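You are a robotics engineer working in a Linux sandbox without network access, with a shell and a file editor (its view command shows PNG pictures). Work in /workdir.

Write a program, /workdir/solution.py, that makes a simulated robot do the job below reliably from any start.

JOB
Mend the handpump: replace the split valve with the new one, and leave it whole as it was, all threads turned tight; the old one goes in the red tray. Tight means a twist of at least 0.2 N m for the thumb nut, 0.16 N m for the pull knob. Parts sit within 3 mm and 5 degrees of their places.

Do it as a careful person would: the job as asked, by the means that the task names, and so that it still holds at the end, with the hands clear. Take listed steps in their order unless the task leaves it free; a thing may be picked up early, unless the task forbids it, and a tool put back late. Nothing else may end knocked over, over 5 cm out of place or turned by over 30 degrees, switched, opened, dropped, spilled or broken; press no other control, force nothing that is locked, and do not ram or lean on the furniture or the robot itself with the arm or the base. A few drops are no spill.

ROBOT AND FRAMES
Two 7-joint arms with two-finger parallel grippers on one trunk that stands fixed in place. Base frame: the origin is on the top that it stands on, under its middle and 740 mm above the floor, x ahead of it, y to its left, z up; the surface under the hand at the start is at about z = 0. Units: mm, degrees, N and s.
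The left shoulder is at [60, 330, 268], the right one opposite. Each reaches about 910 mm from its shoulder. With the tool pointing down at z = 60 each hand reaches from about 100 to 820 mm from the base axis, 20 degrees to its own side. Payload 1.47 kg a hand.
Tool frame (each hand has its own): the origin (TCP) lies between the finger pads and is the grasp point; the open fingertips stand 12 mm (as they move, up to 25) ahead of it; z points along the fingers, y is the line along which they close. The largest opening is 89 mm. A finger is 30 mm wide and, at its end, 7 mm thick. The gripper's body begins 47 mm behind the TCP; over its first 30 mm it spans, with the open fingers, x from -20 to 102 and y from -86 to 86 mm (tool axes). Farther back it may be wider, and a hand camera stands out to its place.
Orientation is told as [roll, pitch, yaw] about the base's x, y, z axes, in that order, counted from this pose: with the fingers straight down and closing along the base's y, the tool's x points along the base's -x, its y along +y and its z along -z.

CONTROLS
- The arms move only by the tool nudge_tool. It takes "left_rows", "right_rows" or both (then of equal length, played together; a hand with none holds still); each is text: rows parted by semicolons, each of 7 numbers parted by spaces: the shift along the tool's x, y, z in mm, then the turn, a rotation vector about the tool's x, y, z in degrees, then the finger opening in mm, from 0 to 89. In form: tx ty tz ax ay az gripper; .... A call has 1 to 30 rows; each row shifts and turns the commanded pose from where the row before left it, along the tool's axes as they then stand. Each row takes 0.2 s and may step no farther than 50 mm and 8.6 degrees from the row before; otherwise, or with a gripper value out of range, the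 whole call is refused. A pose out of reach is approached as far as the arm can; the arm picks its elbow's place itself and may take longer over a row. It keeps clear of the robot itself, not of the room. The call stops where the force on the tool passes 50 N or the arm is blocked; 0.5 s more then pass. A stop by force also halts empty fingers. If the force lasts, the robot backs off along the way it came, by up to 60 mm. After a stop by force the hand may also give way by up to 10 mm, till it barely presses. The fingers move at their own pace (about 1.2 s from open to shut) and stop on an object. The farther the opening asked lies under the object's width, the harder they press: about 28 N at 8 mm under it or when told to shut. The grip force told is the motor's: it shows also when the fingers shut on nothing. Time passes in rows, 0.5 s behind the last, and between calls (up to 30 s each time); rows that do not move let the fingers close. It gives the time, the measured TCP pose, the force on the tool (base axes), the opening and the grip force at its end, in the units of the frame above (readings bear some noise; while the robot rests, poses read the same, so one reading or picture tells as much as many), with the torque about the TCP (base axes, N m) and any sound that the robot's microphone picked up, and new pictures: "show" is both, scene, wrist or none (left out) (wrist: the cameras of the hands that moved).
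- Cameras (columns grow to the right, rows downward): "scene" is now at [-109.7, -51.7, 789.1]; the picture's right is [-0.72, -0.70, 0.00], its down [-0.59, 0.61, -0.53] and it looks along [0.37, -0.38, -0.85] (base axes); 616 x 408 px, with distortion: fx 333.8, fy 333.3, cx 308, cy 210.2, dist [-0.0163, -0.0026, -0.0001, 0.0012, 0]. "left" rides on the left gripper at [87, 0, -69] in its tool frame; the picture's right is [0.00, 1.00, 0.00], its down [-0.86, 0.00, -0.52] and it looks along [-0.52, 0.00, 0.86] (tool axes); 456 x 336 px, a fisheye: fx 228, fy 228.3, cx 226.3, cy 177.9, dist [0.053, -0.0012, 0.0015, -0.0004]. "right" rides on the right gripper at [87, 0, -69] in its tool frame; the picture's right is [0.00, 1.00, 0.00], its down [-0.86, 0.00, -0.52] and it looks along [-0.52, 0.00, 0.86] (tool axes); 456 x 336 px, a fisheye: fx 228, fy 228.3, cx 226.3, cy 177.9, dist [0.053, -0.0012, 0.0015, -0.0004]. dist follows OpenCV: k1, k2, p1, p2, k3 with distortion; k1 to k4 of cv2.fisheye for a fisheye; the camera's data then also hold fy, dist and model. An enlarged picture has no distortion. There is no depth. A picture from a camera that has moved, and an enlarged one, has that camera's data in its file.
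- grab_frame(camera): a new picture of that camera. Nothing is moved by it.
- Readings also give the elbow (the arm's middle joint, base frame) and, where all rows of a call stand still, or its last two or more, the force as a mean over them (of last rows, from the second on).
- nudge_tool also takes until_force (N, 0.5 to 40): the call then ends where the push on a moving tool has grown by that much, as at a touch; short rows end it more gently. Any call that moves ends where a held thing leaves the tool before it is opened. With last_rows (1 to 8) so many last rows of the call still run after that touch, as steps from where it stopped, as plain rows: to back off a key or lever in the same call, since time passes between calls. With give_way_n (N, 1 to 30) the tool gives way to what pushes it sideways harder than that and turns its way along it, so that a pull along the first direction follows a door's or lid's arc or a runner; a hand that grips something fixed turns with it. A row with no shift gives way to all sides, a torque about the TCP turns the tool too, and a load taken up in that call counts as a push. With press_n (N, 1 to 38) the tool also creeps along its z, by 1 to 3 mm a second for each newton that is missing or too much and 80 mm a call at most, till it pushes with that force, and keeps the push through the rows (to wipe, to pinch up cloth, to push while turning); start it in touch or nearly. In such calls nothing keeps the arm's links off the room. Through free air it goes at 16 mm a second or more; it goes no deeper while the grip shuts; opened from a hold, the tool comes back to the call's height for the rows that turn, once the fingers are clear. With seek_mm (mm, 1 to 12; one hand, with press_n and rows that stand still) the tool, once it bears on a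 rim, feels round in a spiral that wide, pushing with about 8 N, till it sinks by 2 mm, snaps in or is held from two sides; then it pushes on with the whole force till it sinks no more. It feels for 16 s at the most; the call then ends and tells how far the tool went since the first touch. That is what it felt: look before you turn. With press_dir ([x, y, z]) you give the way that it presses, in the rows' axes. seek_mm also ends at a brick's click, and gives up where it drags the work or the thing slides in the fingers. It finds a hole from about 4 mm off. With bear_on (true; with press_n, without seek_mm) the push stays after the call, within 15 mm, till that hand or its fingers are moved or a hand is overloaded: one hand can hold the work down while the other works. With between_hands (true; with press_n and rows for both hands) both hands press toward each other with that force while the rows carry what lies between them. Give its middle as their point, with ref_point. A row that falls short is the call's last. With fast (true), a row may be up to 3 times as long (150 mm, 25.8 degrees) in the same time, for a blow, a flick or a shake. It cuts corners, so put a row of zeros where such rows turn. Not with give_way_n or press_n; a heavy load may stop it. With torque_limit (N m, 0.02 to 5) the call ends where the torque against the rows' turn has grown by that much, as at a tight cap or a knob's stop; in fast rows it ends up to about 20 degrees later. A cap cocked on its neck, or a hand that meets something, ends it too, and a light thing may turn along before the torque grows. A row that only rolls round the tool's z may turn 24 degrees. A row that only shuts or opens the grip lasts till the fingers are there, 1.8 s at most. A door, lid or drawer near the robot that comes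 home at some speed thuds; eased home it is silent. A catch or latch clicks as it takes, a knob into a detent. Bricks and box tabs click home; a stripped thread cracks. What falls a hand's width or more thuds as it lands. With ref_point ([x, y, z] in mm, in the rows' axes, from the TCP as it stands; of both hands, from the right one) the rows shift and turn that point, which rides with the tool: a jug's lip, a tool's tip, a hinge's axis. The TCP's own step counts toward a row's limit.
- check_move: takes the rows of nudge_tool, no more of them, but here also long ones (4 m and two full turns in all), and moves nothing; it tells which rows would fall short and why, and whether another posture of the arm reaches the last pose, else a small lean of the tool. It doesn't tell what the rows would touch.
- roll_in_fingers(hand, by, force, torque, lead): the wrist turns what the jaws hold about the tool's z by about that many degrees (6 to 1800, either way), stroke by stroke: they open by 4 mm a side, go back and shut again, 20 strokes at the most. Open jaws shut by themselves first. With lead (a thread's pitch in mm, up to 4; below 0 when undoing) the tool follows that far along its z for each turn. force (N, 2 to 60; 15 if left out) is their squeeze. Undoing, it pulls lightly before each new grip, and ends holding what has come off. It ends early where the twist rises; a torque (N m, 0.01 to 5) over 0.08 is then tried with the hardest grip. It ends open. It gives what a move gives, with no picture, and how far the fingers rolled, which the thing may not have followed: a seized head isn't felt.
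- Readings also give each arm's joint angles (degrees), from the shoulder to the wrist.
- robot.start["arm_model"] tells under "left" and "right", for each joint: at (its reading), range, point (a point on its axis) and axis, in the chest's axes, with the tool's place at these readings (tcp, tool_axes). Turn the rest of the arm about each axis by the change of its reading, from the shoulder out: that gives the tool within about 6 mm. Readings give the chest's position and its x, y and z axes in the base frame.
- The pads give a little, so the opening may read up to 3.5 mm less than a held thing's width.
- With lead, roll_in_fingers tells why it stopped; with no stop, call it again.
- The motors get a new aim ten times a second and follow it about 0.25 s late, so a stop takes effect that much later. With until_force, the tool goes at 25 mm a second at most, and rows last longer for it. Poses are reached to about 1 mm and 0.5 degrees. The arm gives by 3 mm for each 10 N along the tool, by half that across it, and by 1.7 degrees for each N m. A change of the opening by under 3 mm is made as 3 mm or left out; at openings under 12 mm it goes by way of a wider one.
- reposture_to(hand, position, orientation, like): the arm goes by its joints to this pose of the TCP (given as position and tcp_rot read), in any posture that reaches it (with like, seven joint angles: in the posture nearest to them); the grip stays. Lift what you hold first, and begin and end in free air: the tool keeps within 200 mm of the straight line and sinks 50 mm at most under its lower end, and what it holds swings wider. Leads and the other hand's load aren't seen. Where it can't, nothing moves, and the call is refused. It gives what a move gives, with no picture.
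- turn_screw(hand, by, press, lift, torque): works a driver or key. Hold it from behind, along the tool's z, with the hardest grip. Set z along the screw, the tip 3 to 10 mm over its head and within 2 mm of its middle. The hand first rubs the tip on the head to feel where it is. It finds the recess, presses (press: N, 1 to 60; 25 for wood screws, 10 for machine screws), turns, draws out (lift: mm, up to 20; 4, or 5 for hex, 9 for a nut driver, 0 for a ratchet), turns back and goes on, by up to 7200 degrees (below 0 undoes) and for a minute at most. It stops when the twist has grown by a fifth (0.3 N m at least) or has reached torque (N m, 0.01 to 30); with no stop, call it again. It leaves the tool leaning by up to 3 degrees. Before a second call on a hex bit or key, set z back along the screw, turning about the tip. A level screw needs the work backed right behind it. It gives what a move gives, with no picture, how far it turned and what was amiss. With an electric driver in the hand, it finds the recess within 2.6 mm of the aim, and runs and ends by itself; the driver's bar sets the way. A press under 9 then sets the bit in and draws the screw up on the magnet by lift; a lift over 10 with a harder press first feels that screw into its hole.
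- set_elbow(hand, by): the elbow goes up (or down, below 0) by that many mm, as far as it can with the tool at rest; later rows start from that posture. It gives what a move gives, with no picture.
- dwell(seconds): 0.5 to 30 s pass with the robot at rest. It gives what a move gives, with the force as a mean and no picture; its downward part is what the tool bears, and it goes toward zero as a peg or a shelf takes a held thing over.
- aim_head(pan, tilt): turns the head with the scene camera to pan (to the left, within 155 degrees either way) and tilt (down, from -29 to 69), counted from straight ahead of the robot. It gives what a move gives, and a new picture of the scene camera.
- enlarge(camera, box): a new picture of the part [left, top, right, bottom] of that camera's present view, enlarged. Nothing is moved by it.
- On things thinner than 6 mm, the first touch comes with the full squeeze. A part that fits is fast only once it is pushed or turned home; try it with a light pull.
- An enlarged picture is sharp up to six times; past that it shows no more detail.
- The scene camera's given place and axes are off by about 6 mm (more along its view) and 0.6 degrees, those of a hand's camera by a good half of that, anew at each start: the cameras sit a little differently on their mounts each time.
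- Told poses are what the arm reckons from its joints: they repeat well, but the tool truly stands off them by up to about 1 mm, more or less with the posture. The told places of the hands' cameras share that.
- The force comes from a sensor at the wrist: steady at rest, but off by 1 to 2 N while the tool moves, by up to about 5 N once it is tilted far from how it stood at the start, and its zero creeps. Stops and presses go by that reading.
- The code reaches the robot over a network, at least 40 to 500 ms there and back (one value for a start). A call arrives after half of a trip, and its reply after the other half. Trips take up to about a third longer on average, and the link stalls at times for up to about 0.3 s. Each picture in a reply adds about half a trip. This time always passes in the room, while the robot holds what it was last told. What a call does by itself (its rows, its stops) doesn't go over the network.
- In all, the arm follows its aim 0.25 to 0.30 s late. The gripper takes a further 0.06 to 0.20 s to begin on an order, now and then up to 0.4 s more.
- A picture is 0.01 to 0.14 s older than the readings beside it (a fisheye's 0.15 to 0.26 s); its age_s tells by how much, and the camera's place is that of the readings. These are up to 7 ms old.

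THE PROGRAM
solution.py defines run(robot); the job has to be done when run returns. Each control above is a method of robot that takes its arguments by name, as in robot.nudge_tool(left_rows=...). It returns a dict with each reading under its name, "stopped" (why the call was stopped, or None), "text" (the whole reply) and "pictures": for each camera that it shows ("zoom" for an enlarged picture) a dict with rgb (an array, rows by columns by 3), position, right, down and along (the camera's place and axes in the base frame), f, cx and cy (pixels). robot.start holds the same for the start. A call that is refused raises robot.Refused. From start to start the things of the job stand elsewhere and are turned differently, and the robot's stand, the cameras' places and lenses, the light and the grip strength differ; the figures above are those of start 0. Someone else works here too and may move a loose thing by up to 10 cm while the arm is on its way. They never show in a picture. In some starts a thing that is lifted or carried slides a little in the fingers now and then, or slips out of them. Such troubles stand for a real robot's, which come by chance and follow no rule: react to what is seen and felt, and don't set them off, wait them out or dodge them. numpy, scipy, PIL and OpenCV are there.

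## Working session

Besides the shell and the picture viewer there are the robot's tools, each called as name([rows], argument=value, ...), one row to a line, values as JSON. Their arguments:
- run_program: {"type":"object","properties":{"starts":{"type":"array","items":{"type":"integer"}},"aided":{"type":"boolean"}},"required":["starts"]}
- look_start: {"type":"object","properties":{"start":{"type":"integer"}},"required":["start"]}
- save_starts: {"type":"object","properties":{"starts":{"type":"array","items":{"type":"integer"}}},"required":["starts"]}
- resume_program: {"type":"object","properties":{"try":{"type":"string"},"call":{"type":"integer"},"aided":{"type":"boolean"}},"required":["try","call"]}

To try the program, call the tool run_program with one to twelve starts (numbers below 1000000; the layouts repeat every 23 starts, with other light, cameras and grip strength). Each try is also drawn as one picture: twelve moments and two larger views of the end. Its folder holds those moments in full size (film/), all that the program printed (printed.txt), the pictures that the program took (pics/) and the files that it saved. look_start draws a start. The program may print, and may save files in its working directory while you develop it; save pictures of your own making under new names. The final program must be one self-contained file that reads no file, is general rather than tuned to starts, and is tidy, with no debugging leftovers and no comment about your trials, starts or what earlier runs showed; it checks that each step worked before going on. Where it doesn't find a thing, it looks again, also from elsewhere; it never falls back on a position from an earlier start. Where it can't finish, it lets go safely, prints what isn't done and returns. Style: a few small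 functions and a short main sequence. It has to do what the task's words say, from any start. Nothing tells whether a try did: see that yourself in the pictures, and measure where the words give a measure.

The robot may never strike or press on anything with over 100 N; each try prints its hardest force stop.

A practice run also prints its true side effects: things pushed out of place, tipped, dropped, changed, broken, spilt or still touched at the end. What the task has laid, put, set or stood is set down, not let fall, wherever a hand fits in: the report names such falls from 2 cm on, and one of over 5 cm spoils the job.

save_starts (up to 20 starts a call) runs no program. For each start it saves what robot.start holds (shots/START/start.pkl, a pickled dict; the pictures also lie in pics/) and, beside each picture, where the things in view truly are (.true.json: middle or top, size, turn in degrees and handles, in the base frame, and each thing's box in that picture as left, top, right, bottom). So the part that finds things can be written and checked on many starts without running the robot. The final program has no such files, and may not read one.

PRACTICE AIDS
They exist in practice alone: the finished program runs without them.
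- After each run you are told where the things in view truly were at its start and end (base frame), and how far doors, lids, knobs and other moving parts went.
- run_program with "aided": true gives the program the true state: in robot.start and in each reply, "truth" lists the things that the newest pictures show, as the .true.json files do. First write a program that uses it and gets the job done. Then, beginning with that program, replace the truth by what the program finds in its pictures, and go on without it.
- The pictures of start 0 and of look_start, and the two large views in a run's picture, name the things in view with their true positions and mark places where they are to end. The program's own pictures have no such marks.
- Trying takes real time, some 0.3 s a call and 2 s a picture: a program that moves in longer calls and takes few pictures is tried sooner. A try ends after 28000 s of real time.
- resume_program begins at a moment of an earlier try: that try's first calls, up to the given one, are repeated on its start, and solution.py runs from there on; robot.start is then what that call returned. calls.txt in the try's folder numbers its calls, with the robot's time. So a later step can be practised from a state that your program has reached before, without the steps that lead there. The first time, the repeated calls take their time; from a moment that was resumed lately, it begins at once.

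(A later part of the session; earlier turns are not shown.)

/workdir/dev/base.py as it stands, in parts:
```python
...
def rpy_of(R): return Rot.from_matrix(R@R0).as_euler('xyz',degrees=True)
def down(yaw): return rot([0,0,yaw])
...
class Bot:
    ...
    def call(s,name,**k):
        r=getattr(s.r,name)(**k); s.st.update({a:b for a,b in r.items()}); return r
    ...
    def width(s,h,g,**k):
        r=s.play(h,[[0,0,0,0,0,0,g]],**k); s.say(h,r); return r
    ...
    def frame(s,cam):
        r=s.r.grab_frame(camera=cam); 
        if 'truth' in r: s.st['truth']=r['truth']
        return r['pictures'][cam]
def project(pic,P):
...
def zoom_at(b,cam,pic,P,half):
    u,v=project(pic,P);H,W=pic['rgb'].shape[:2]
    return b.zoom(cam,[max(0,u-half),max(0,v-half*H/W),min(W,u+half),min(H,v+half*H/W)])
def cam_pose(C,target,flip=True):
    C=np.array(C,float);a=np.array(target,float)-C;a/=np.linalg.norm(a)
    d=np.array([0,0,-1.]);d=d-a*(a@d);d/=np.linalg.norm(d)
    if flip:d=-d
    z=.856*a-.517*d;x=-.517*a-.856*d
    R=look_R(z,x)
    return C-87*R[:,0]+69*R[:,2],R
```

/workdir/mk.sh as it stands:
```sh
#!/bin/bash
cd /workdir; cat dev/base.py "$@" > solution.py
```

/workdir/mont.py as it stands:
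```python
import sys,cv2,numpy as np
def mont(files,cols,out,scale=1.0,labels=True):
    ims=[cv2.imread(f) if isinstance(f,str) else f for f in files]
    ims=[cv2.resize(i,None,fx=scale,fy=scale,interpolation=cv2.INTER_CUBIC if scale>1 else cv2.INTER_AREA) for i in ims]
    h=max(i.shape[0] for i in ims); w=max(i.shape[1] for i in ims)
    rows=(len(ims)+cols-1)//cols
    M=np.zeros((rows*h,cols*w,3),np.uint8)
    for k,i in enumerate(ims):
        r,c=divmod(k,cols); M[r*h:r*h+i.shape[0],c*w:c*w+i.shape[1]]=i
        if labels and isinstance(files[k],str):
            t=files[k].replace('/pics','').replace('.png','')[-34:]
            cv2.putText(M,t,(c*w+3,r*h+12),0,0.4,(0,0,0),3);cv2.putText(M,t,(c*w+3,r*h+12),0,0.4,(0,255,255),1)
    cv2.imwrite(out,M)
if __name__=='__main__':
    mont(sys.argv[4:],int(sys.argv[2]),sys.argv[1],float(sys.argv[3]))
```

```bash
cd /workdir; cat runs/009*/printed.txt | cut -c1-330 | sed 's/q \[.*| stopped/| st/; s/left joints.*//'; tail -3 runs/009*/calls.txt;  python3 mont.py view/a.png 4 1 $(ls runs/009_start2/pics/*zoom*.png | tail -4)
```

```text
t 141.1 left [179.8, 82.4, 220.9] [0.0, 0.5, 137.6] F [0.0, -0.2, -0.6] T [0.03, 0.0, -0.01] w 23.5 21.7 | st: None 
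t 142.3 left [179.8, 82.8, 270.7] [0.1, 0.5, 137.6] F [0.5, -0.3, -0.1] T [0.05, 0.06, -0.01] w 23.5 22.3 | st: None 
t 146.7 left [119.6, 149.2, 271.0] [0.4, -0.1, 0.3] F [0.1, -0.2, -0.4] T [0.02, 0.02, 0.0] w 23.5 22.3 | st: None 
t 149.2 left [118.9, 149.8, 44.9] [0.3, 0.1, 0.4] F [0.1, 0.1, -0.1] T [-0.01, 0.02, -0.01] w 23.5 21.7 | st: None 
t 151.6 left [119.8, 149.4, 33.3] [0.3, 0.1, 0.4] F [0.2, 0.2, -0.1] T [-0.03, 0.04, 0.0] w 23.5 22.4 | st: stopped in row 6 (left hand): the force on the tool changed by as much as was asked; the commanded pose now lies on the row's line, as far along as the tool got left 
t 153.3 left [119.8, 149.4, 33.3] [0.3, 0.1, 0.4] F [0.3, 0.1, 0.1] T [-0.02, 0.04, 0.0] w 44.8 0.1 | st: None 
t 155.3 left [119.9, 151.0, 269.8] [0.1, 0.0, 0.4] F [0.2, 0.0, 0.4] T [-0.01, 0.02, -0.01] w 44.8 0.0 | st: None 
t 157.3 left [180.0, -23.2, 249.4] [0.2, -0.3, 42.0] F [0.2, 0.1, -0.1] T [-0.01, 0.03, 0.0] w 34.0 0.0 | st: None 
t 159.1 left [179.4, -21.7, 176.1] [0.2, 0.4, 42.0] F [0.1, 0.0, 0.2] T [0.0, 0.02, 0.0] w 34.0 0.0 | st: None 
0 [180.5, -22.1, 176.7] [0.2, 0.2, 138.4] F [2.8, -1.5, -1.5] 23.5 None sim 2.4
1 [180.8, -22.3, 176.6] [0.1, 0.2, 138.1] F [3.4, -1.4, -1.9] 23.5 None sim 3.9
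2 [180.8, -22.3, 176.7] [0.2, 0.3, 138.1] F [3.8, -2.3, -3.9] 23.5 None sim 4.7
3 [180.6, -22.4, 178.0] [0.2, 0.1, 138.0] F [3.6, -1.1, -1.6] 23.5 None sim 4.4
4 [180.3, -22.1, 178.0] [0.2, 0.2, 138.3] F [2.9, -2.5, -4.3] 23.5 None sim 4.0
5 [180.5, -22.3, 178.2] [0.1, 0.3, 138.0] F [3.4, -2.8, -4.3] 23.5 None sim 4.6
6 [180.5, -22.2, 178.7] [0.2, 0.3, 138.2] F [3.6, -0.5, -1.9] 23.5 None sim 4.4
7 [180.7, -22.3, 178.6] [0.2, 0.2, 138.0] F [3.1, -3.1, -4.6] 23.5 None sim 4.4
8 [180.6, -22.4, 179.5] [0.3, 0.2, 138.1] F [3.7, -2.3, -3.8] 23.5 None sim 4.5
9 [180.9, -22.2, 180.0] [0.2, 0.1, 138.0] F [2.8, -2.1, -3.0] 23.5 None sim 4.6
10 [180.7, -22.0, 180.3] [0.2, 0.2, 138.1] F [3.2, -2.5, -4.8] 23.5 None sim 4.4
11 [180.3, -21.9, 180.6] [0.2, 0.2, 138.3] F [3.1, -2.2, -5.1] 23.5 None sim 4.9
12 [180.7, -22.3, 181.1] [0.2, 0.3, 137.8] F [2.2, -1.3, -2.3] 23.5 None sim 4.4
13 [180.5, -22.1, 181.6] [0.2, 0.2, 137.8] F [2.3, -1.0, -2.4] 23.5 None sim 4.0
14 [180.5, -22.2, 182.1] [0.1, 0.1, 138.2] F [3.4, -1.5, -2.0] 23.5 None sim 4.2
15 [180.4, -22.2, 182.3] [0.1, 0.2, 138.2] F [3.8, -1.3, -4.5] 23.5 None sim 4.6
16 [180.6, -22.3, 182.8] [0.2, 0.3, 138.1] F [3.1, -1.3, -2.7] 23.5 None sim 4.4
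17 [180.4, -22.1, 183.0] [0.2, 0.3, 138.3] F [3.3, -2.7, -4.5] 23.5 None sim 4.3
18 [180.5, -22.1, 183.2] [0.2, 0.3, 137.9] F [4.5, -2.3, -4.4] 23.5 None sim 4.7
19 [180.6, -22.2, 183.7] [0.2, 0.1, 138.1] F [3.5, -3.1, -4.8] 23.5 None sim 4.7
20 [180.3, -21.9, 184.3] [0.2, 0.3, 138.1] F [2.6, -1.2, -2.8] 23.5 None sim 4.4
21 [180.2, -21.7, 184.7] [0.2, 0.2, 138.0] F [2.8, -0.9, -2.2] 23.5 None sim 4.0
22 [180.1, -21.7, 184.7] [0.1, 0.1, 138.2] F [3.9, -2.3, -4.1] 23.5 None sim 4.2
23 [180.2, -21.8, 185.3] [0.3, 0.3, 138.0] F [3.8, -2.2, -4.2] 23.5 None sim 4.4
24 [180.2, -22.0, 187.3] [0.4, 0.2, 137.9] F [2.9, 0.3, 0.1] 23.5 None sim 4.2
  pull [0.7, -0.3, -0.4]
t 270.2 left [179.8, -21.7, 220.2] [0.1, -0.1, 137.9] F [0.1, -0.1, -0.6] T [0.03, 0.02, -0.01] w 23.5 22.4 | st: None 
t 271.4 left [179.2, -21.4, 270.0] [0.1, -0.1, 137.9] F [0.4, -0.1, -0.3] T [0.02, 0.06, -0.01] w 23.5 22.3 | st: None 
t 275.8 left [171.2, 159.8, 269.1] [0.0, 0.0, -0.2] F [0.1, -0.3, -0.6] T [0.02, 0.01, 0.0] w 23.5 22.2 | st: None 
t 278.1 left [169.2, 159.3, 45.1] [-0.3, 0.2, 0.0] F [0.2, -0.1, -0.4] T [0.01, 0.04, 0.0] w 23.5 22.3 | st: None 
t 280.3 left [170.3, 159.5, 31.5] [-0.2, 0.2, 0.0] F [0.5, 0.3, 1.0] T [0.07, 0.06, -0.01] w 23.5 22.1 | st: stopped in row 7 (left hand): the force on the tool changed by as much as was asked; the commanded pose now lies on the row's line, as far along as the tool got left
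t 281.7 left [170.3, 159.4, 31.5] [-0.2, 0.2, 0.0] F [0.3, -0.3, 0.3] T [0.04, 0.04, 0.0] w 44.8 0.1 | st: None 
t 283.9 left [168.9, 160.0, 270.6] [-0.3, 0.2, 0.0] F [0.1, -0.2, 0.1] T [0.03, 0.02, 0.0] w 44.8 0.0 | st: None 
t 285.2 left [179.7, 30.5, 269.9] [0.4, -0.2, 0.0] F [0.1, -0.1, -0.1] T [0.01, 0.02, -0.01] w 56.0 0.0 | st: None 
t 286.8 left [179.7, 30.1, 212.6] [-0.2, -0.2, -0.1] F [-0.1, 0.0, 0.1] T [0.01, -0.01, 0.0] w 56.0 0.0 | st: None 
t 288.9 left [179.9, 29.9, 213.0] [-0.3, -0.2, -0.1] F [0.0, -0.5, 0.5] T [0.08, 0.01, 0.0] w 39.5 28.0 | st: None 
t 291.0 left [180.5, 29.8, 233.1] [-0.3, -0.2, -0.1] F [0.0, -0.4, -2.3] T [0.05, -0.01, -0.01] w 39.5 27.6 | st: None 
[('pump barrel', [180.0, 31.0, 62.0], -90.0, 0), ('pump plunger', [180.0, 31.0, 135.0], -90.0, 1), ('spout head', [158.0, 31.0, 111.0], -90.0, 0), ('red gasket', [180.0, 31.0, 136.0], -90.0, 0), ('guide plate', [180.0, 31.0, 151.0], -90.0, 0), ('pull knob', [180.0, 30.0, 217.0], -90.0, 1)]
t 293.2 left [179.9, 29.9, 252.6] [-0.4, -0.2, -0.1] F [0.1, -0.4, -2.2] T [-0.05, 0.03, -0.01] w 39.5 27.9 | st: None 
[('pump barrel', [180.0, 31.0, 62.0], -90.0, 0), ('pump plunger', [180.0, 31.0, 155.0], -90.0, 1), ('spout head', [158.0, 31.0, 111.0], -90.0, 0), ('red gasket', [180.0, 31.0, 136.0], -90.0, 0), ('guide plate', [180.0, 31.0, 151.0], -90.0, 0), ('pull knob', [180.0, 30.0, 236.0], -90.0, 1)]
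t 296.1 left [180.1, 30.0, 273.4] [-0.5, -0.2, -0.1] F [0.2, -0.9, -8.1] T [-0.11, -0.02, -0.01] w 39.5 28.1 | st: None 
[('pump barrel', [180.0, 31.0, 62.0], -90.0, 0), ('pump plunger', [181.0, 31.0, 175.0], -90.0, 1), ('spout head', [158.0, 31.0, 125.0], -90.0, 1), ('red gasket', [180.0, 31.0, 150.0], -90.0, 1), ('guide plate', [180.0, 31.0, 165.0], -90.0, 1), ('pull knob', [180.0, 30.0, 257.0], -90.0, 1)]
t 298.4 left [180.5, 30.2, 293.1] [-0.7, -0.1, -0.1] F [-0.3, -1.4, -8.6] T [-0.19, 0.09, -0.04] w 39.5 27.9 | st: None 
[('pump barrel', [180.0, 31.0, 62.0], -90.0, 0), ('pump plunger', [181.0, 31.0, 195.0], -90.0, 1), ('spout head', [159.0, 31.0, 145.0], -90.0, 1), ('red gasket', [180.0, 31.0, 169.0], -90.0, 1), ('guide plate', [181.0, 31.0, 184.0], -90.0, 1), ('pull knob', [180.0, 30.0, 276.0], -90.0, 1)]
t 300.9 left [180.5, 29.8, 312.4] [-0.4, -0.2, -0.1] F [0.0, -0.3, -8.2] T [-0.12, 0.01, -0.02] w 39.5 27.9 | st: None 
[('pump barrel', [180.0, 31.0, 62.0], -90.0, 0), ('pump plunger', [181.0, 31.0, 214.0], -90.0, 1), ('spout head', [159.0, 31.0, 164.0], -90.0, 1), ('red gasket', [180.0, 31.0, 189.0], -90.0, 1), ('guide plate', [181.0, 30.0, 204.0], -90.0, 1), ('pull knob', [180.0, 30.0, 296.0], -90.0, 1)]
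t 303.1 left [180.3, 30.5, 332.1] [-0.2, 0.1, -0.1] F [0.2, -0.2, -8.4] T [0.04, 0.03, -0.01] w 39.5 27.5 | st: None 
[('pump barrel', [180.0, 31.0, 62.0], -90.0, 0), ('pump plunger', [180.0, 32.0, 234.0], -90.0, 1), ('spout head', [158.0, 32.0, 184.0], -90.0, 1), ('red gasket', [180.0, 32.0, 209.0], -90.0, 1), ('guide plate', [180.0, 31.0, 223.0], -90.0, 1), ('pull knob', [180.0, 31.0, 316.0], -90.0, 1)]
t 305.6 left [180.3, 31.1, 352.8] [-0.3, 0.2, -0.1] F [0.2, -0.1, -8.0] T [0.0, -0.01, -0.01] w 39.5 28.2 | st: None 
[('pump barrel', [180.0, 31.0, 62.0], -90.0, 0), ('pump plunger', [181.0, 32.0, 255.0], -90.0, 1), ('spout head', [158.0, 32.0, 204.0], -90.0, 1), ('red gasket', [180.0, 32.0, 229.0], -90.0, 1), ('guide plate', [181.0, 32.0, 244.0], -89.0, 1), ('pull knob', [180.0, 31.0, 336.0], -90.0, 1)]
191.7899580001831
108 305.6 s nudge_tool
109 305.8 s grab_frame
110 306.2 s enlarge
```

View /workdir/view/a.png

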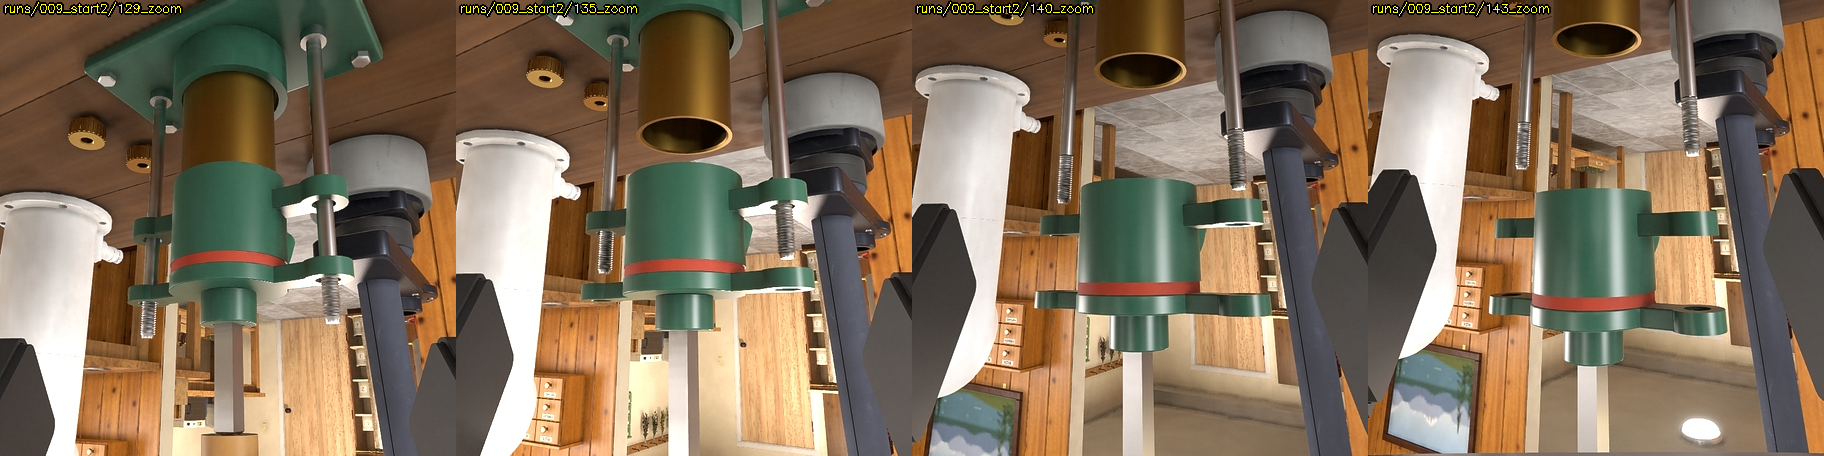

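```bash
cd /workdir; cat >> dev/base.py <<'E'
class Bot2(Bot):
    def __init__(s,robot):
        super().__init__(robot); s.cmd={h:(s.p(h),s.R(h)) for h in('left','right')}; s.quiet=False
    def sync(s,h): s.cmd[h]=(s.p(h),s.R(h))
    def play(s,h,rows,**k):
        p,R=s.cmd[h]
        for r in rows:
            p=p+R@np.array(r[:3]); R=R@Rot.from_rotvec(r[3:6],degrees=True).as_matrix()
        r=super().play(h,rows,**k)
        s.cmd[h]=(p,R)
        if r['stopped'] or 'out of reach' in r['text'] or 'press_n' in k: s.sync(h)
        return r
    def go(s,h,p=None,R=None,g=None,step=45,astep=8,n=None,hold=0,**k):
        rows=s.rows(h,p,R,g,step,astep,n,*s.cmd[h])
        r=s.play(h,rows+[[0]*6+[rows[-1][6]]]*hold,**k); s.say(h,r); return r
    def by(s,h,d,**k): return s.go(h,s.cmd[h][0]+d,**k)
    def say(s,h,r=None):
        if s.quiet: return
        t=s.st;p,R=s.cmd[h]
        ex=[l for l in (r['text'].split('\n') if r else []) if not l.startswith(('t:','left_','right_','chest','head pan','left joints','right joints'))]
        print(t['t'],h[0],t[h+'_position'],t[h+'_tcp_rot'],'e',np.round(s.p(h)-p,1),'F',t[h+'_contact_force'],'T',t[h+'_ft_torque'],'w',t[h+'_width'],' / '.join(x[:110] for x in ex))
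    def tr(s,cam,*names):
        pic=s.frame(cam); print('   ',[(t['name'],t['centre'],t['yaw'],t['tilt']) for t in s.st['truth'] if 'centre' in t and any(n in t['name'] for n in names)]); return pic
E
cat > dev/e7.py <<'E'
def run(robot):
    b=Bot2(robot)
    P=np.array([180,30,0.]); h='left'; b.grip[h]=20
    p,R=cam_pose([440,-125,220],P+[0,0,90])
    b.go('right',p,R)
    b.go(h,[180,30,375],down(0),step=10)
    pic=b.frame(h); zoom_at(b,h,pic,P+[0,0,230],80)
    b.go(h,[270,190,375],down(0),step=15)
    b.go(h,[270,190,185],step=25)
    b.go(h,[270,190,160],step=2,until_force=11)
    b.tr('scene','head','gasket','plate','plunger','knob')
    b.width(h,60)
    b.go(h,[270,190,260])
    pic=b.tr(h,'head','gasket','plate','plunger','knob')
    b.go(h,[180,30,260],down(90-25),g=70)
    pic=b.tr(h,'barrel','valve'); zoom_at(b,h,pic,P+[0,0,100],100)
    b.go(h,[180,30,102],step=20)
    pic=b.frame('right'); zoom_at(b,'right',pic,P+[0,0,120],80)
    b.width(h,40)
    b.go(h,[180,30,125],step=3,until_force=20)
    b.go(h,[180,30,260],step=30)
    b.go(h,[280,70,260],down(0))
    b.go(h,[280,70,85])
    b.go(h,[280,70,65],step=2,until_force=5)
    b.width(h,70)
    b.go(h,[280,70,260],g=70)
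    b.go(h,[180,30,260],down(90-25),g=26)
    pic=b.tr(h,'barrel','valve'); zoom_at(b,h,pic,P+[0,0,30],40)
    b.go(h,[180,30,190])
    pic=b.tr(h,'barrel','valve'); zoom_at(b,h,pic,P+[0,0,30],50)
    pic=b.frame('right'); zoom_at(b,'right',pic,P+[0,0,30],40)
    b.go(h,[180,30,100],step=10,until_force=5)
    b.go(h,[180,30,50],step=3,until_force=4)
    pic=b.frame('right'); zoom_at(b,'right',pic,P+[0,0,110],90)
    b.frame(h)
E
./mk.sh dev/e7.py
```

```text
(no output)
```

resume_program(try="009_start2", call=110, aided=true)

```text
start 2: the program ran to its end; ended at 357 s after 38 calls; force stops 0; side effects: none; picture: runs/010_start2/film.png
truly, at the start (base frame, mm): new valve middle [230.0, -87.0, 10.0], turned 90.0 degrees; pump barrel middle [180.0, 30.0, 62.0], turned -90.0 degrees; spout head middle [158.0, 30.0, 111.0], turned -90.0 degrees; red gasket middle [180.0, 30.0, 136.0], turned -90.0 degrees; guide plate middle [180.0, 30.0, 151.0], turned -90.0 degrees; thumb nut middle [180.0, 82.0, 155.0], turned -90.0 degrees; thumb nut middle [180.0, -22.0, 155.0], turned -90.0 degrees; pull knob middle [180.0, 30.0, 197.0], turned -90.0 degrees; red tray top [111.0, -170.0, 4.0], turned -10.0 degrees; leaflet middle [445.0, 280.0, 133.0], turned -83.0 degrees
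truly, at the end (base frame, mm): new valve middle [230.0, -87.0, 10.0], turned 90.0 degrees; pump barrel middle [279.0, 66.0, 34.0], turned -155.0 degrees; pump plunger middle [274.0, 192.0, 72.0], turned -90.0 degrees; spout head middle [253.0, 192.0, 23.0], turned -89.0 degrees; red gasket middle [274.0, 192.0, 48.0], turned -89.0 degrees; guide plate middle [274.0, 191.0, 62.0], turned -90.0 degrees; thumb nut middle [119.0, 149.0, 8.0], turned -157.0 degrees; thumb nut middle [171.0, 159.0, 8.0], turned -158.0 degrees; pull knob middle [272.0, 191.0, 154.0], turned -90.0 degrees; split valve middle [180.0, 30.0, 34.0], turned -90.0 degrees; red tray top [111.0, -170.0, 4.0], turned -10.0 degrees; red tray middle [111.0, -170.0, 12.0], turned -10.0 degrees; leaflet middle [445.0, 280.0, 133.0], turned -83.0 degrees; comb frame middle [220.0, 474.0, 60.0], turned -90.0 degrees
 -0.01] w 59.5 
    [('pump plunger', [274.0, 192.0, 72.0], -90.0, 1), ('spout head', [253.0, 192.0, 23.0], -89.0, 0), ('red gasket', [274.0, 192.0, 48.0], -89.0, 0), ('guide plate', [274.0, 191.0, 62.0], -90.0, 0), ('pull knob', [272.0, 191.0, 154.0], -90.0, 1)]
324.6 l [180.5, 29.4, 260.3] [0.0, -0.2, 65.0] e [ 0.5 -0.6  0.3] F [0.1, -0.1, 0.1] T [0.01, 0.01, -0.01] w 69.5 
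    [('new valve', [230.0, -87.0, 10.0], 90.0, 0), ('pump barrel', [180.0, 31.0, 62.0], -90.0, 0), ('split valve', [180.0, 30.0, 34.0], -90.0, 0)]
327.7 l [179.9, 30.1, 101.4] [0.1, 0.0, 65.3] e [-0.1  0.1 -0.6] F [0.3, 0.1, 0.0] T [-0.01, 0.06, -0.01] w 69.5 
330.1 l [180.0, 29.8, 101.9] [0.0, 0.1, 65.3] e [ 0.  -0.2 -0.1] F [0.5, -0.2, 0.1] T [0.01, 0.08, 0.0] w 51.5 
332.5 l [179.6, 29.7, 124.7] [0.0, 0.1, 65.2] e [-0.4 -0.3 -0.3] F [0.2, -0.3, -2.5] T [0.04, 0.03, -0.01] w 51.5 
334.3 l [179.8, 30.5, 259.8] [0.1, 0.1, 65.3] e [-0.2  0.5 -0.2] F [0.3, -0.3, -2.7] T [0.02, 0.04, -0.01] w 51.5 
336.9 l [279.9, 69.4, 258.9] [-0.2, 0.3, 0.1] e [-0.1 -0.6 -1.1] F [0.0, -0.4, -2.4] T [0.04, 0.02, 0.0] w 51.5 
338.5 l [282.1, 68.5, 86.3] [0.1, 1.7, 0.9] e [ 2.1 -1.5  1.3] F [5.5, -2.7, 1.4] T [0.26, 0.84, 0.22] w 51.5 
339.8 l [281.7, 68.3, 85.0] [0.3, 1.0, 1.0] e [0. 0. 0.] F [1.8, -3.6, -3.3] T [0.28, 0.11, 0.33] w 51.5 stopped in row 3 (left hand): the force on the tool changed by as much as was asked; the commanded pose now li
341.6 l [281.8, 68.3, 85.1] [0.3, 0.9, 1.0] e [0.1 0.  0.1] F [0.4, 0.2, 0.2] T [-0.03, 0.06, -0.01] w 70.5 
343.2 l [274.9, 72.6, 259.2] [-0.3, 0.2, 0.3] e [-5.1  2.6 -0.8] F [0.4, -0.3, 0.1] T [0.04, 0.06, -0.01] w 70.5 
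345.8 l [174.2, 34.2, 258.0] [-0.9, -0.3, 64.0] e [-5.8  4.2 -2. ] F [0.5, 0.0, 0.2] T [0.0, 0.08, -0.01] w 26.0 
    [('new valve', [230.0, -87.0, 10.0], 90.0, 0), ('pump barrel', [279.0, 66.0, 34.0], -155.0, 0), ('split valve', [180.0, 30.0, 34.0], -90.0, 0)]
347.7 l [175.2, 33.8, 188.2] [-0.8, -0.3, 63.9] e [-4.8  3.8 -1.8] F [0.3, 0.1, 0.2] T [0.0, 0.05, 0.0] w 26.0 
    [('new valve', [230.0, -87.0, 10.0], 90.0, 0), ('pump barrel', [279.0, 66.0, 34.0], -155.0, 0), ('split valve', [180.0, 30.0, 34.0], -90.0, 0)]
353.5 l [177.0, 33.2, 98.3] [-0.8, -0.3, 63.8] e [-3.   3.2 -1.7] F [0.4, 0.0, 0.3] T [-0.01, 0.06, -0.01] w 26.0 
355.6 l [177.3, 33.1, 84.2] [-0.9, -0.3, 63.8] e [0. 0. 0.] F [0.2, -0.3, 0.6] T [0.08, 0.04, 0.01] w 26.0 stopped in row 7 (left hand): the force on the tool changed by as much as was asked; the commanded pose now li
```

```bash
cd /workdir; head -c 2600 runs/010*/printed.txt; tail -3 runs/010*/calls.txt;  python3 mont.py view/a.png 4 1 $(ls runs/010_start2/pics/*zoom*.png | tail -7) $(ls runs/010_start2/pics/*left.png | tail -1)
```

```text
307.5 r [345.0, -68.7, 214.2] [0.0, -35.9, 149.1] e [ 0.3 -0.5 -0.4] F [-0.4, 0.1, 1.6] T [-0.07, -0.15, 0.05] w 88.8 
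309.1 l [179.6, 29.6, 375.0] [0.2, -0.4, -0.1] e [-0.4 -0.4  0. ] F [0.2, -0.2, -8.4] T [0.04, 0.03, -0.01] w 39.5 
313.3 l [269.6, 189.6, 375.0] [0.1, -0.3, -0.1] e [-0.4 -0.4  0. ] F [0.3, -0.3, -8.7] T [0.03, 0.02, 0.0] w 39.5 
315.7 l [270.1, 189.1, 184.2] [0.0, -0.2, -0.1] e [ 0.1 -0.9 -0.8] F [0.0, 0.3, -8.0] T [-0.05, 0.0, 0.0] w 39.5 
318.7 l [270.7, 189.3, 170.9] [0.0, -0.3, -0.1] e [0. 0. 0.] F [0.9, 0.1, -5.6] T [-0.03, 0.01, -0.02] w 39.5 stopped in row 11 (left hand): the force on the tool changed by as much as was asked; the commanded pose now l
    [('pump plunger', [273.0, 191.0, 73.0], -90.0, 2), ('spout head', [253.0, 192.0, 23.0], -89.0, 0), ('red gasket', [274.0, 192.0, 48.0], -89.0, 0), ('guide plate', [274.0, 191.0, 62.0], -90.0, 0), ('pull knob', [271.0, 189.0, 155.0], -90.0, 2)]
320.4 l [270.6, 189.3, 170.9] [0.0, -0.3, -0.1] e [-0.1  0.   0. ] F [0.3, -0.1, 0.2] T [0.01, 0.05, -0.01] w 59.5 
321.6 l [269.8, 190.3, 260.3] [0.0, -0.4, -0.1] e [-0.2  0.3  0.3] F [0.2, -0.1, -0.3] T [0.02, 0.04, -0.01] w 59.5 
    [('pump plunger', [274.0, 192.0, 72.0], -90.0, 1), ('spout head', [253.0, 192.0, 23.0], -89.0, 0), ('red gasket', [274.0, 192.0, 48.0], -89.0, 0), ('guide plate', [274.0, 191.0, 62.0], -90.0, 0), ('pull knob', [272.0, 191.0, 154.0], -90.0, 1)]
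324.6 l [180.5, 29.4, 260.3] [0.0, -0.2, 65.0] e [ 0.5 -0.6  0.3] F [0.1, -0.1, 0.1] T [0.01, 0.01, -0.01] w 69.5 
    [('new valve', [230.0, -87.0, 10.0], 90.0, 0), ('pump barrel', [180.0, 31.0, 62.0], -90.0, 0), ('split valve', [180.0, 30.0, 34.0], -90.0, 0)]
327.7 l [179.9, 30.1, 101.4] [0.1, 0.0, 65.3] e [-0.1  0.1 -0.6] F [0.3, 0.1, 0.0] T [-0.01, 0.06, -0.01] w 69.5 
330.1 l [180.0, 29.8, 101.9] [0.0, 0.1, 65.3] e [ 0.  -0.2 -0.1] F [0.5, -0.2, 0.1] T [0.01, 0.08, 0.0] w 51.5 
332.5 l [179.6, 29.7, 124.7] [0.0, 0.1, 65.2] e [-0.4 -0.3 -0.3] F [0.2, -0.3, -2.5] T [0.04, 0.03, -0.01] w 51.5 
334.3 l [179.8, 30.5, 259.8] [0.1, 0.1, 65.3] e [-0.2  0.5 -0.2] F [0.3, -0.3, -2.7] T [0.02, 0.04, -0.01] w 51.5 
336.9 l [279.9, 69.4, 258.9] [-0.2, 0.3, 0.1] e [-0.1 -0.6 -1.1] F [0.0, -0.4, -2.4] T [0.04, 0.02, 0.0] w 51.5 
338.5 l [282.1, 68.5, 86.3] [0.1, 1.7, 0.9] e [ 2.1 -1.5  1.3] F [5.5, -2.7, 1.4] T [0.26, 0.84, 0.22] w 51.5 
339.8 l [281.7, 68.3, 85.0] [0.3, 1.0, 1.0] e [0. 0. 0.] F [1.8, -3.6, -3.3] T [0.28, 0.11, 0.33] w 51.5 stopped in row 3 (left hand): the force on the tool changed by as much as was asked; the commanded pose now li
341.6 l [281.8, 68.3, 85.1] 146 355.9 s grab_frame
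147 356.2 s enlarge
148 356.6 s grab_frame
```

View /workdir/view/a.png

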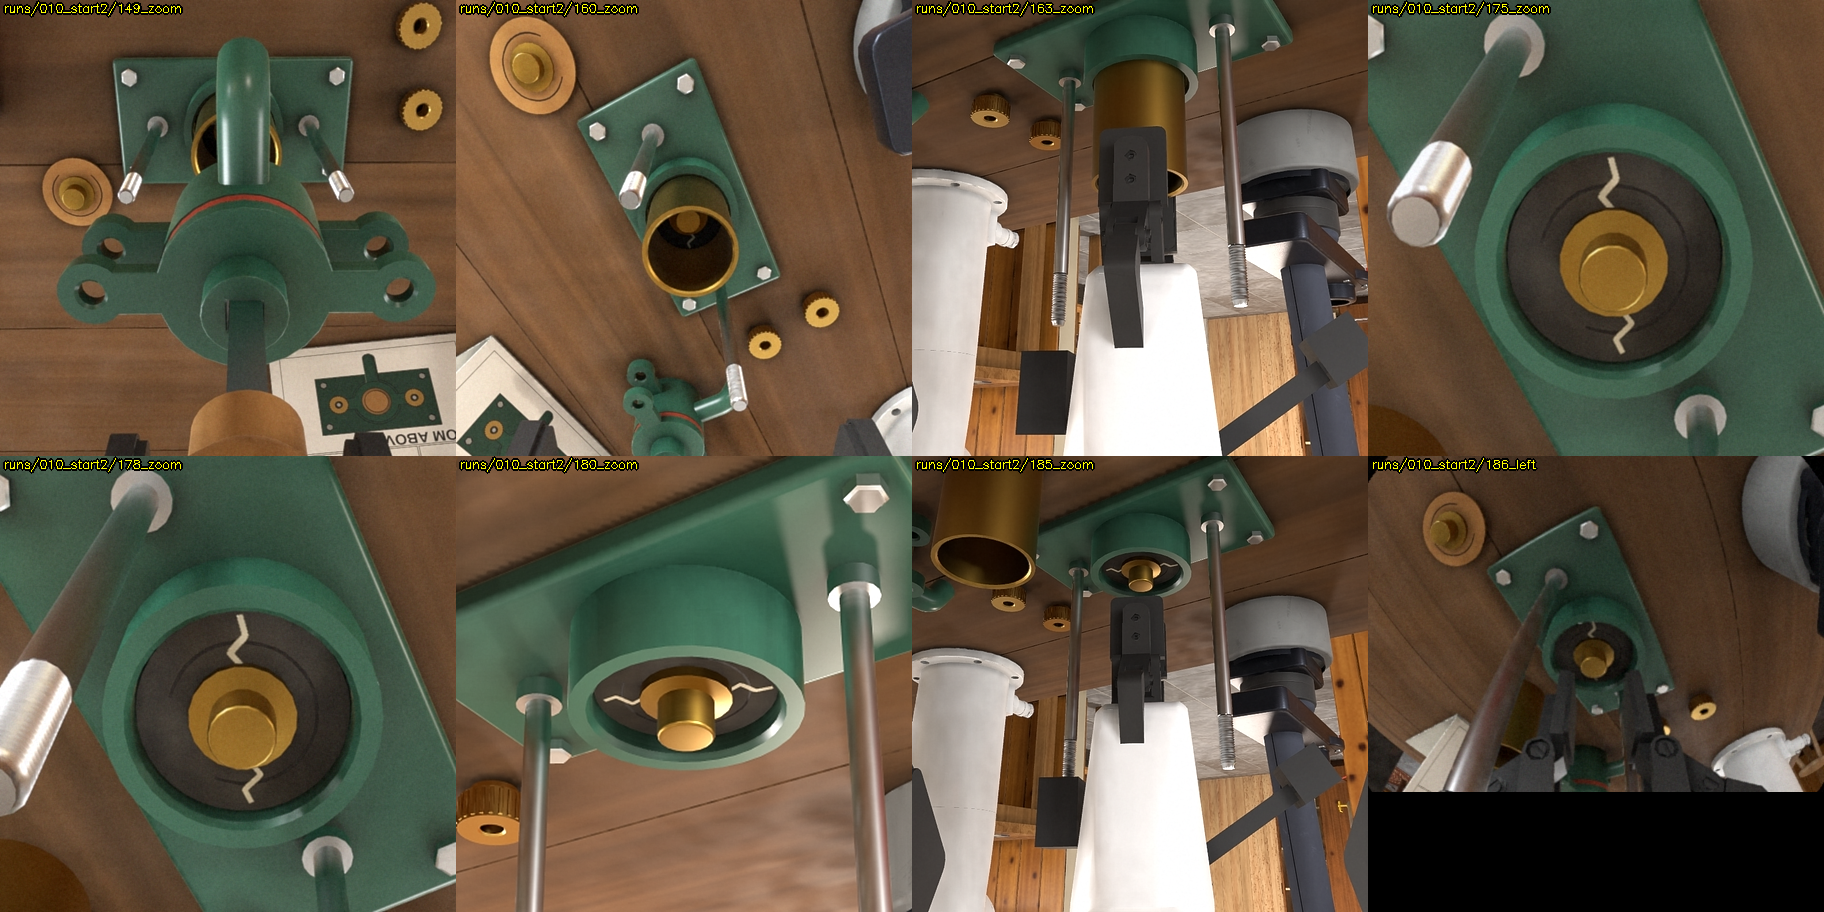

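```bash
cd /workdir; cat > dev/e8.py <<'E'
def run(robot):
    b=Bot2(robot)
    T=np.array([330,130,330.]); h='left'
    b.go(h,T,down(0),g=24)
    p,R=cam_pose(T+[0,-420,100],T+[0,0,100])
    r=b.call('reposture_to',hand='right',position=list(p),orientation=list(rpy_of(R))); b.sync('right'); b.say('right',r)
    pic=b.frame('right')
    out=[]
    for yaw,g in((0,24),(90,24),(90,60),(45,24),(135,24),(270,24)):
        while abs(yaw-(cur:=out[-1][0] if out else 0))>170: out.append((cur+90,None)); b.go(h,T,down(cur+90))
        b.go(h,T,down(yaw),g=g); b.width(h,g)
        z=zoom_at(b,'right',pic,T+[0,0,90],75)
        out.append((yaw,dict(pic=z,p=b.p(h),R=b.R(h),g=g)))
    pickle.dump([o for _,o in out if o],open('grip.pkl','wb'))
E
./mk.sh dev/e8.py
```

```text
(no output)
```

run_program(starts=[13], aided=true)

```text
start 13: the program ran to its end; ended at 32 s after 21 calls; force stops 0; side effects: none; picture: runs/011_start13/film.png
truly, at the start (base frame, mm): new valve middle [269.0, 119.0, 10.0], turned 121.0 degrees; pump barrel middle [120.0, -30.0, 62.0], turned 90.0 degrees; spout head middle [142.0, -30.0, 111.0], turned 90.0 degrees; red gasket middle [120.0, -30.0, 136.0], turned 90.0 degrees; guide plate middle [120.0, -30.0, 151.0], turned 90.0 degrees; thumb nut middle [120.0, -82.0, 155.0], turned 90.0 degrees; thumb nut middle [120.0, 22.0, 155.0], turned 90.0 degrees; pull knob middle [120.0, -30.0, 197.0], turned 90.0 degrees; red tray top [113.0, 123.0, 4.0], turned 72.0 degrees
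truly, at the end (base frame, mm): new valve middle [269.0, 119.0, 10.0], turned 121.0 degrees; pump barrel middle [120.0, -30.0, 62.0], turned 90.0 degrees; pump plunger middle [120.0, -30.0, 115.0], turned 90.0 degrees; spout head middle [142.0, -30.0, 111.0], turned 90.0 degrees; red gasket middle [120.0, -30.0, 136.0], turned 90.0 degrees; guide plate middle [120.0, -30.0, 151.0], turned 90.0 degrees; thumb nut middle [120.0, -82.0, 155.0], turned 90.0 degrees; thumb nut middle [120.0, 22.0, 155.0], turned 90.0 degrees; pull knob middle [120.0, -30.0, 197.0], turned 90.0 degrees; red tray top [113.0, 123.0, 4.0], turned 72.0 degrees; red tray middle [113.0, 123.0, 12.0], turned 72.0 degrees
1.1 l [329.4, 130.6, 329.7] [0.2, 0.0, 0.0] e [-0.6  0.6 -0.3] F [0.3, 0.2, -0.6] T [-0.02, 0.04, 0.01] w 26.4 
6.4 r [330.2, -185.8, 468.9] [0.3, -58.8, 89.8] e [0. 0. 0.] F [0.0, -1.5, -0.8] T [0.22, 0.0, -0.02] w 88.8 
8.0 l [329.6, 130.4, 329.8] [0.1, 0.1, 0.0] e [-0.4  0.4 -0.2] F [0.3, 0.0, -0.2] T [0.0, 0.05, 0.0] w 23.6 
9.0 l [329.6, 130.4, 329.8] [0.1, 0.1, 0.0] e [-0.4  0.4 -0.2] F [0.3, -0.1, -0.1] T [0.03, 0.05, 0.0] w 23.6 
12.7 l [330.1, 130.0, 329.3] [0.2, 0.0, 89.9] e [ 0.1  0.  -0.7] F [0.5, 0.0, 0.0] T [-0.01, 0.08, 0.01] w 23.6 
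13.8 l [330.1, 130.0, 329.3] [0.2, 0.0, 89.8] e [ 0.1  0.  -0.7] F [0.6, -0.1, -0.1] T [0.02, 0.08, 0.01] w 23.6 
15.8 l [330.1, 129.9, 330.3] [0.2, 0.0, 89.8] e [ 0.1 -0.1  0.3] F [0.3, -0.5, -0.1] T [0.07, 0.04, 0.0] w 59.6 
16.9 l [330.0, 129.9, 330.3] [0.2, 0.0, 89.8] e [ 0.  -0.1  0.3] F [0.4, -0.2, -0.1] T [0.02, 0.07, 0.0] w 59.6 
19.4 l [330.1, 130.1, 329.8] [0.1, 0.0, 45.0] e [ 0.1  0.1 -0.2] F [0.1, 0.0, 0.0] T [-0.02, 0.01, 0.0] w 23.6 
20.6 l [329.9, 130.3, 329.9] [0.1, 0.0, 45.1] e [-0.1  0.3 -0.1] F [0.2, -0.1, -0.1] T [0.01, 0.03, -0.01] w 23.6 
24.3 l [329.9, 130.6, 330.4] [0.2, -0.1, 134.9] e [-0.1  0.6  0.4] F [0.5, -0.3, 0.0] T [0.04, 0.08, 0.0] w 23.6 
25.3 l [330.0, 130.3, 330.5] [0.2, -0.1, 134.7] e [0.  0.3 0.5] F [0.5, -0.1, -0.1] T [0.01, 0.08, 0.0] w 23.6 
30.0 l [330.2, 129.9, 330.3] [0.1, -0.1, -90.0] e [ 0.2 -0.1  0.3] F [0.5, -0.3, -0.3] T [0.04, 0.08, 0.0] w 23.6 
31.1 l [330.3, 130.0, 330.0] [0.0, 0.0, -90.1] e [0.3 0.  0. ] F [0.5, -0.4, -0.2] T [0.05, 0.08, -0.01] w 23.6
```

```bash
cd /workdir; cat > t1.py <<'E'
import pickle,sys,glob
sys.path.insert(0,'dev')
from base import *
from mont import mont
D=pickle.load(open(glob.glob('runs/011*/**/grip.pkl',recursive=True)[0],'rb'))
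ims=[]
for o in D:
    pic=o['pic'];p=o['p'];R=o['R']
    # resample on the plane through the tool axis facing the camera, 2.4 px/mm
    a=np.array(pic['along']);s=np.cross(R[:,2],a);s/=np.linalg.norm(s)
    k=2.4
    u,v=np.meshgrid(np.arange(-110,110,1/k),np.arange(-200,35,1/k))
    P=p+u[...,None]*s+v[...,None]*R[:,2]
    uv=project(pic,P).astype(np.float32)
    im=cv2.remap(pic['rgb'][...,::-1].copy(),uv[...,0],uv[...,1],cv2.INTER_CUBIC)
    im=(255*(im/255.)**.7).astype(np.uint8)
    for x in range(-100,101,20):
        for z in range(-200,31,20):
            cv2.circle(im,(int((x+110)*k),int((z+200)*k)),1,(0,0,255) if x and z else (0,255,0),-1)
    for z in range(-180,31,20): cv2.putText(im,str(z),(0,int((z+200)*k)+4),0,.35,(255,0,0))
    for x in range(-100,101,20): cv2.putText(im,str(x),(int((x+110)*k)-10,10),0,.35,(255,0,0))
    print(np.round(R.T@s,2),np.round(R.T@(np.array(pic['position'])-p)))
    ims.append(im)
mont(ims,3,'view/a.png')
E
python3 t1.py
```

```text
[-1.  0.  0.] [  -0. -420. -102.]
[-0. -1. -0.] [ 420.   -1. -101.]
[-0. -1. -0.] [ 419.   -1. -100.]
[-0.71 -0.71 -0.  ] [ 298. -296. -101.]
[ 0.7  -0.71 -0.  ] [ 298.  296. -100.]
[0. 1. 0.] [-420.    0. -101.]
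```

View /workdir/view/a.png

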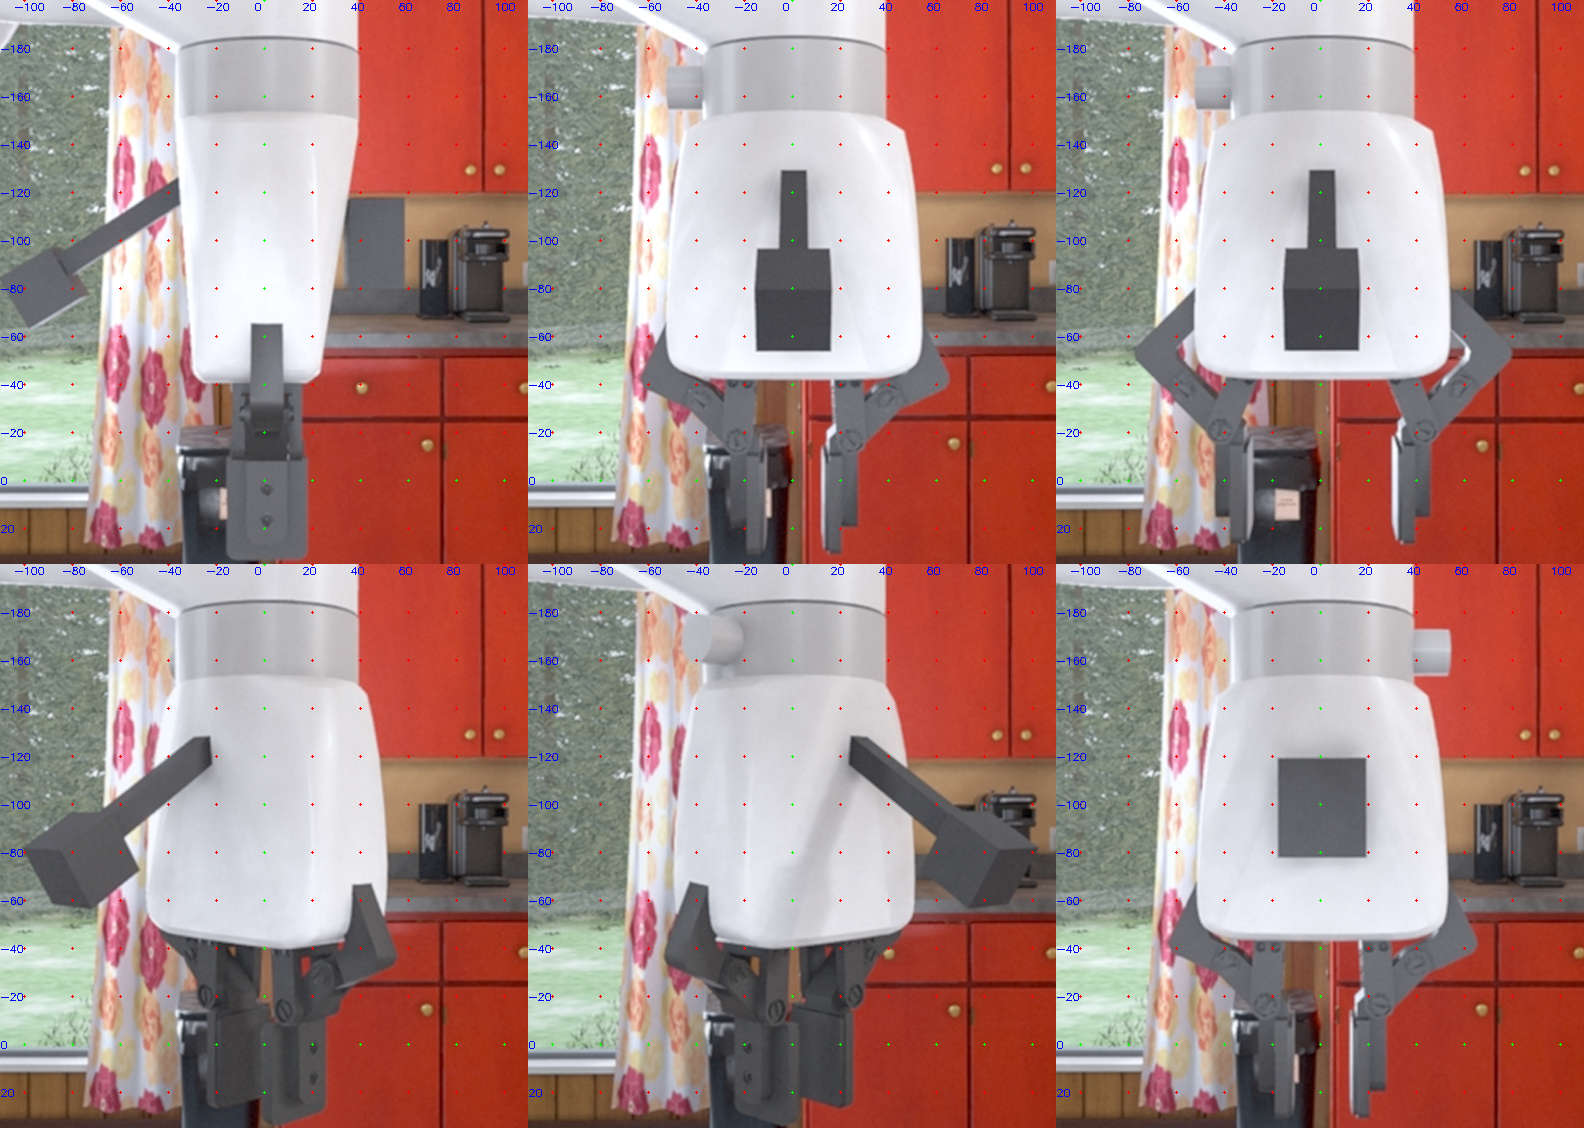

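```bash
cd /workdir; python3 - <<'E'
s=open('dev/base.py').read()
s=s.replace("""        r=super().play(h,rows,**k)
        s.cmd[h]=(p,R)
        if r['stopped'] or 'out of reach' in r['text'] or 'press_n' in k: s.sync(h)
""","""        p0,Ra=s.cmd[h]
        r=super().play(h,rows,**k)
        s.cmd[h]=(p,R)
        if r['stopped'] or 'out of reach' in r['text'] or 'press_n' in k:
            d=p-p0
            if np.allclose(R,Ra,atol=1e-4) and np.linalg.norm(d)>.01: s.cmd[h]=(p0+d*((s.p(h)-p0)@d)/(d@d),R)
            else: s.cmd[h]=(p0,down(s.st[h+'_tcp_rot'][2]))
""")
open('dev/base.py','w').write(s)
E
cat > dev/e9.py <<'E'
def run(robot):
    b=Bot2(robot)
    P=np.array([180,30,0.]); h='left'; b.grip[h]=20
    b.cmd[h]=(b.p(h),down(0))
    p,R=cam_pose([520,-175,260],P+[0,0,90])
    b.go('right',p,R)
    def q(*a,**k):
        b.quiet=True; b.go(*a,**k); b.quiet=False
    q(h,[180,30,360],down(0),step=10)
    q(h,[270,190,360],down(0),step=15)
    b.go(h,[270,190,178],step=25)
    for k in range(6): b.by(h,[0,0,-2],hold=2)
    b.tr('scene','head','gasket','plate','plunger','knob')
    b.width(h,60)
    q(h,[270,190,260])
    b.go(h,[180,30,260],down(90-33),g=70)
    b.go(h,[180,30,102],step=20)
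    b.width(h,40)
    q(h,[180,30,260],step=30)
    q(h,[300,30,260],down(90))
    b.go(h,[300,30,80])
    for k in range(4): b.by(h,[0,0,-2],hold=2)
    b.width(h,70)
    q(h,[300,30,260],g=70)
    b.go(h,[180,30,200],down(90-33),g=26)
    b.go(h,[180,30,100],step=10,until_force=5)
    b.go(h,[180,30,60],step=3,until_force=4)
    pic=b.frame('right'); zoom_at(b,'right',pic,P+[0,0,60],40)
    b.width(h,5)
    b.frame(h)
    b.go(h,[180,30,80],step=3,until_force=10)
    b.go(h,[180,30,240],step=20)
    pic=b.tr(h,'valve'); zoom_at(b,h,pic,P+[0,0,200],100)
    q(h,[111,-170,240],down(90))
    b.go(h,[111,-170,50])
    b.go(h,[111,-170,30],step=2,until_force=3)
    b.width(h,30)
    q(h,[111,-170,220])
    b.go(h,[230,-87,220],down(160),g=40)
    pic=b.tr(h,'valve'); zoom_at(b,h,pic,[230,-87,5],40)
    b.go(h,[230,-87,36],step=25)
    b.width(h,5)
    q(h,[230,-87,240])
    b.go(h,[180,30,240],down(90-33))
    b.go(h,[180,30,80],step=10,until_force=5)
    b.go(h,[180,30,55],step=2,until_force=3)
    b.tr('right','valve')
    b.width(h,26)
    q(h,[180,30,240],step=20)
    b.tr(h,'valve')
E
./mk.sh dev/e9.py
```

```text
(no output)
```

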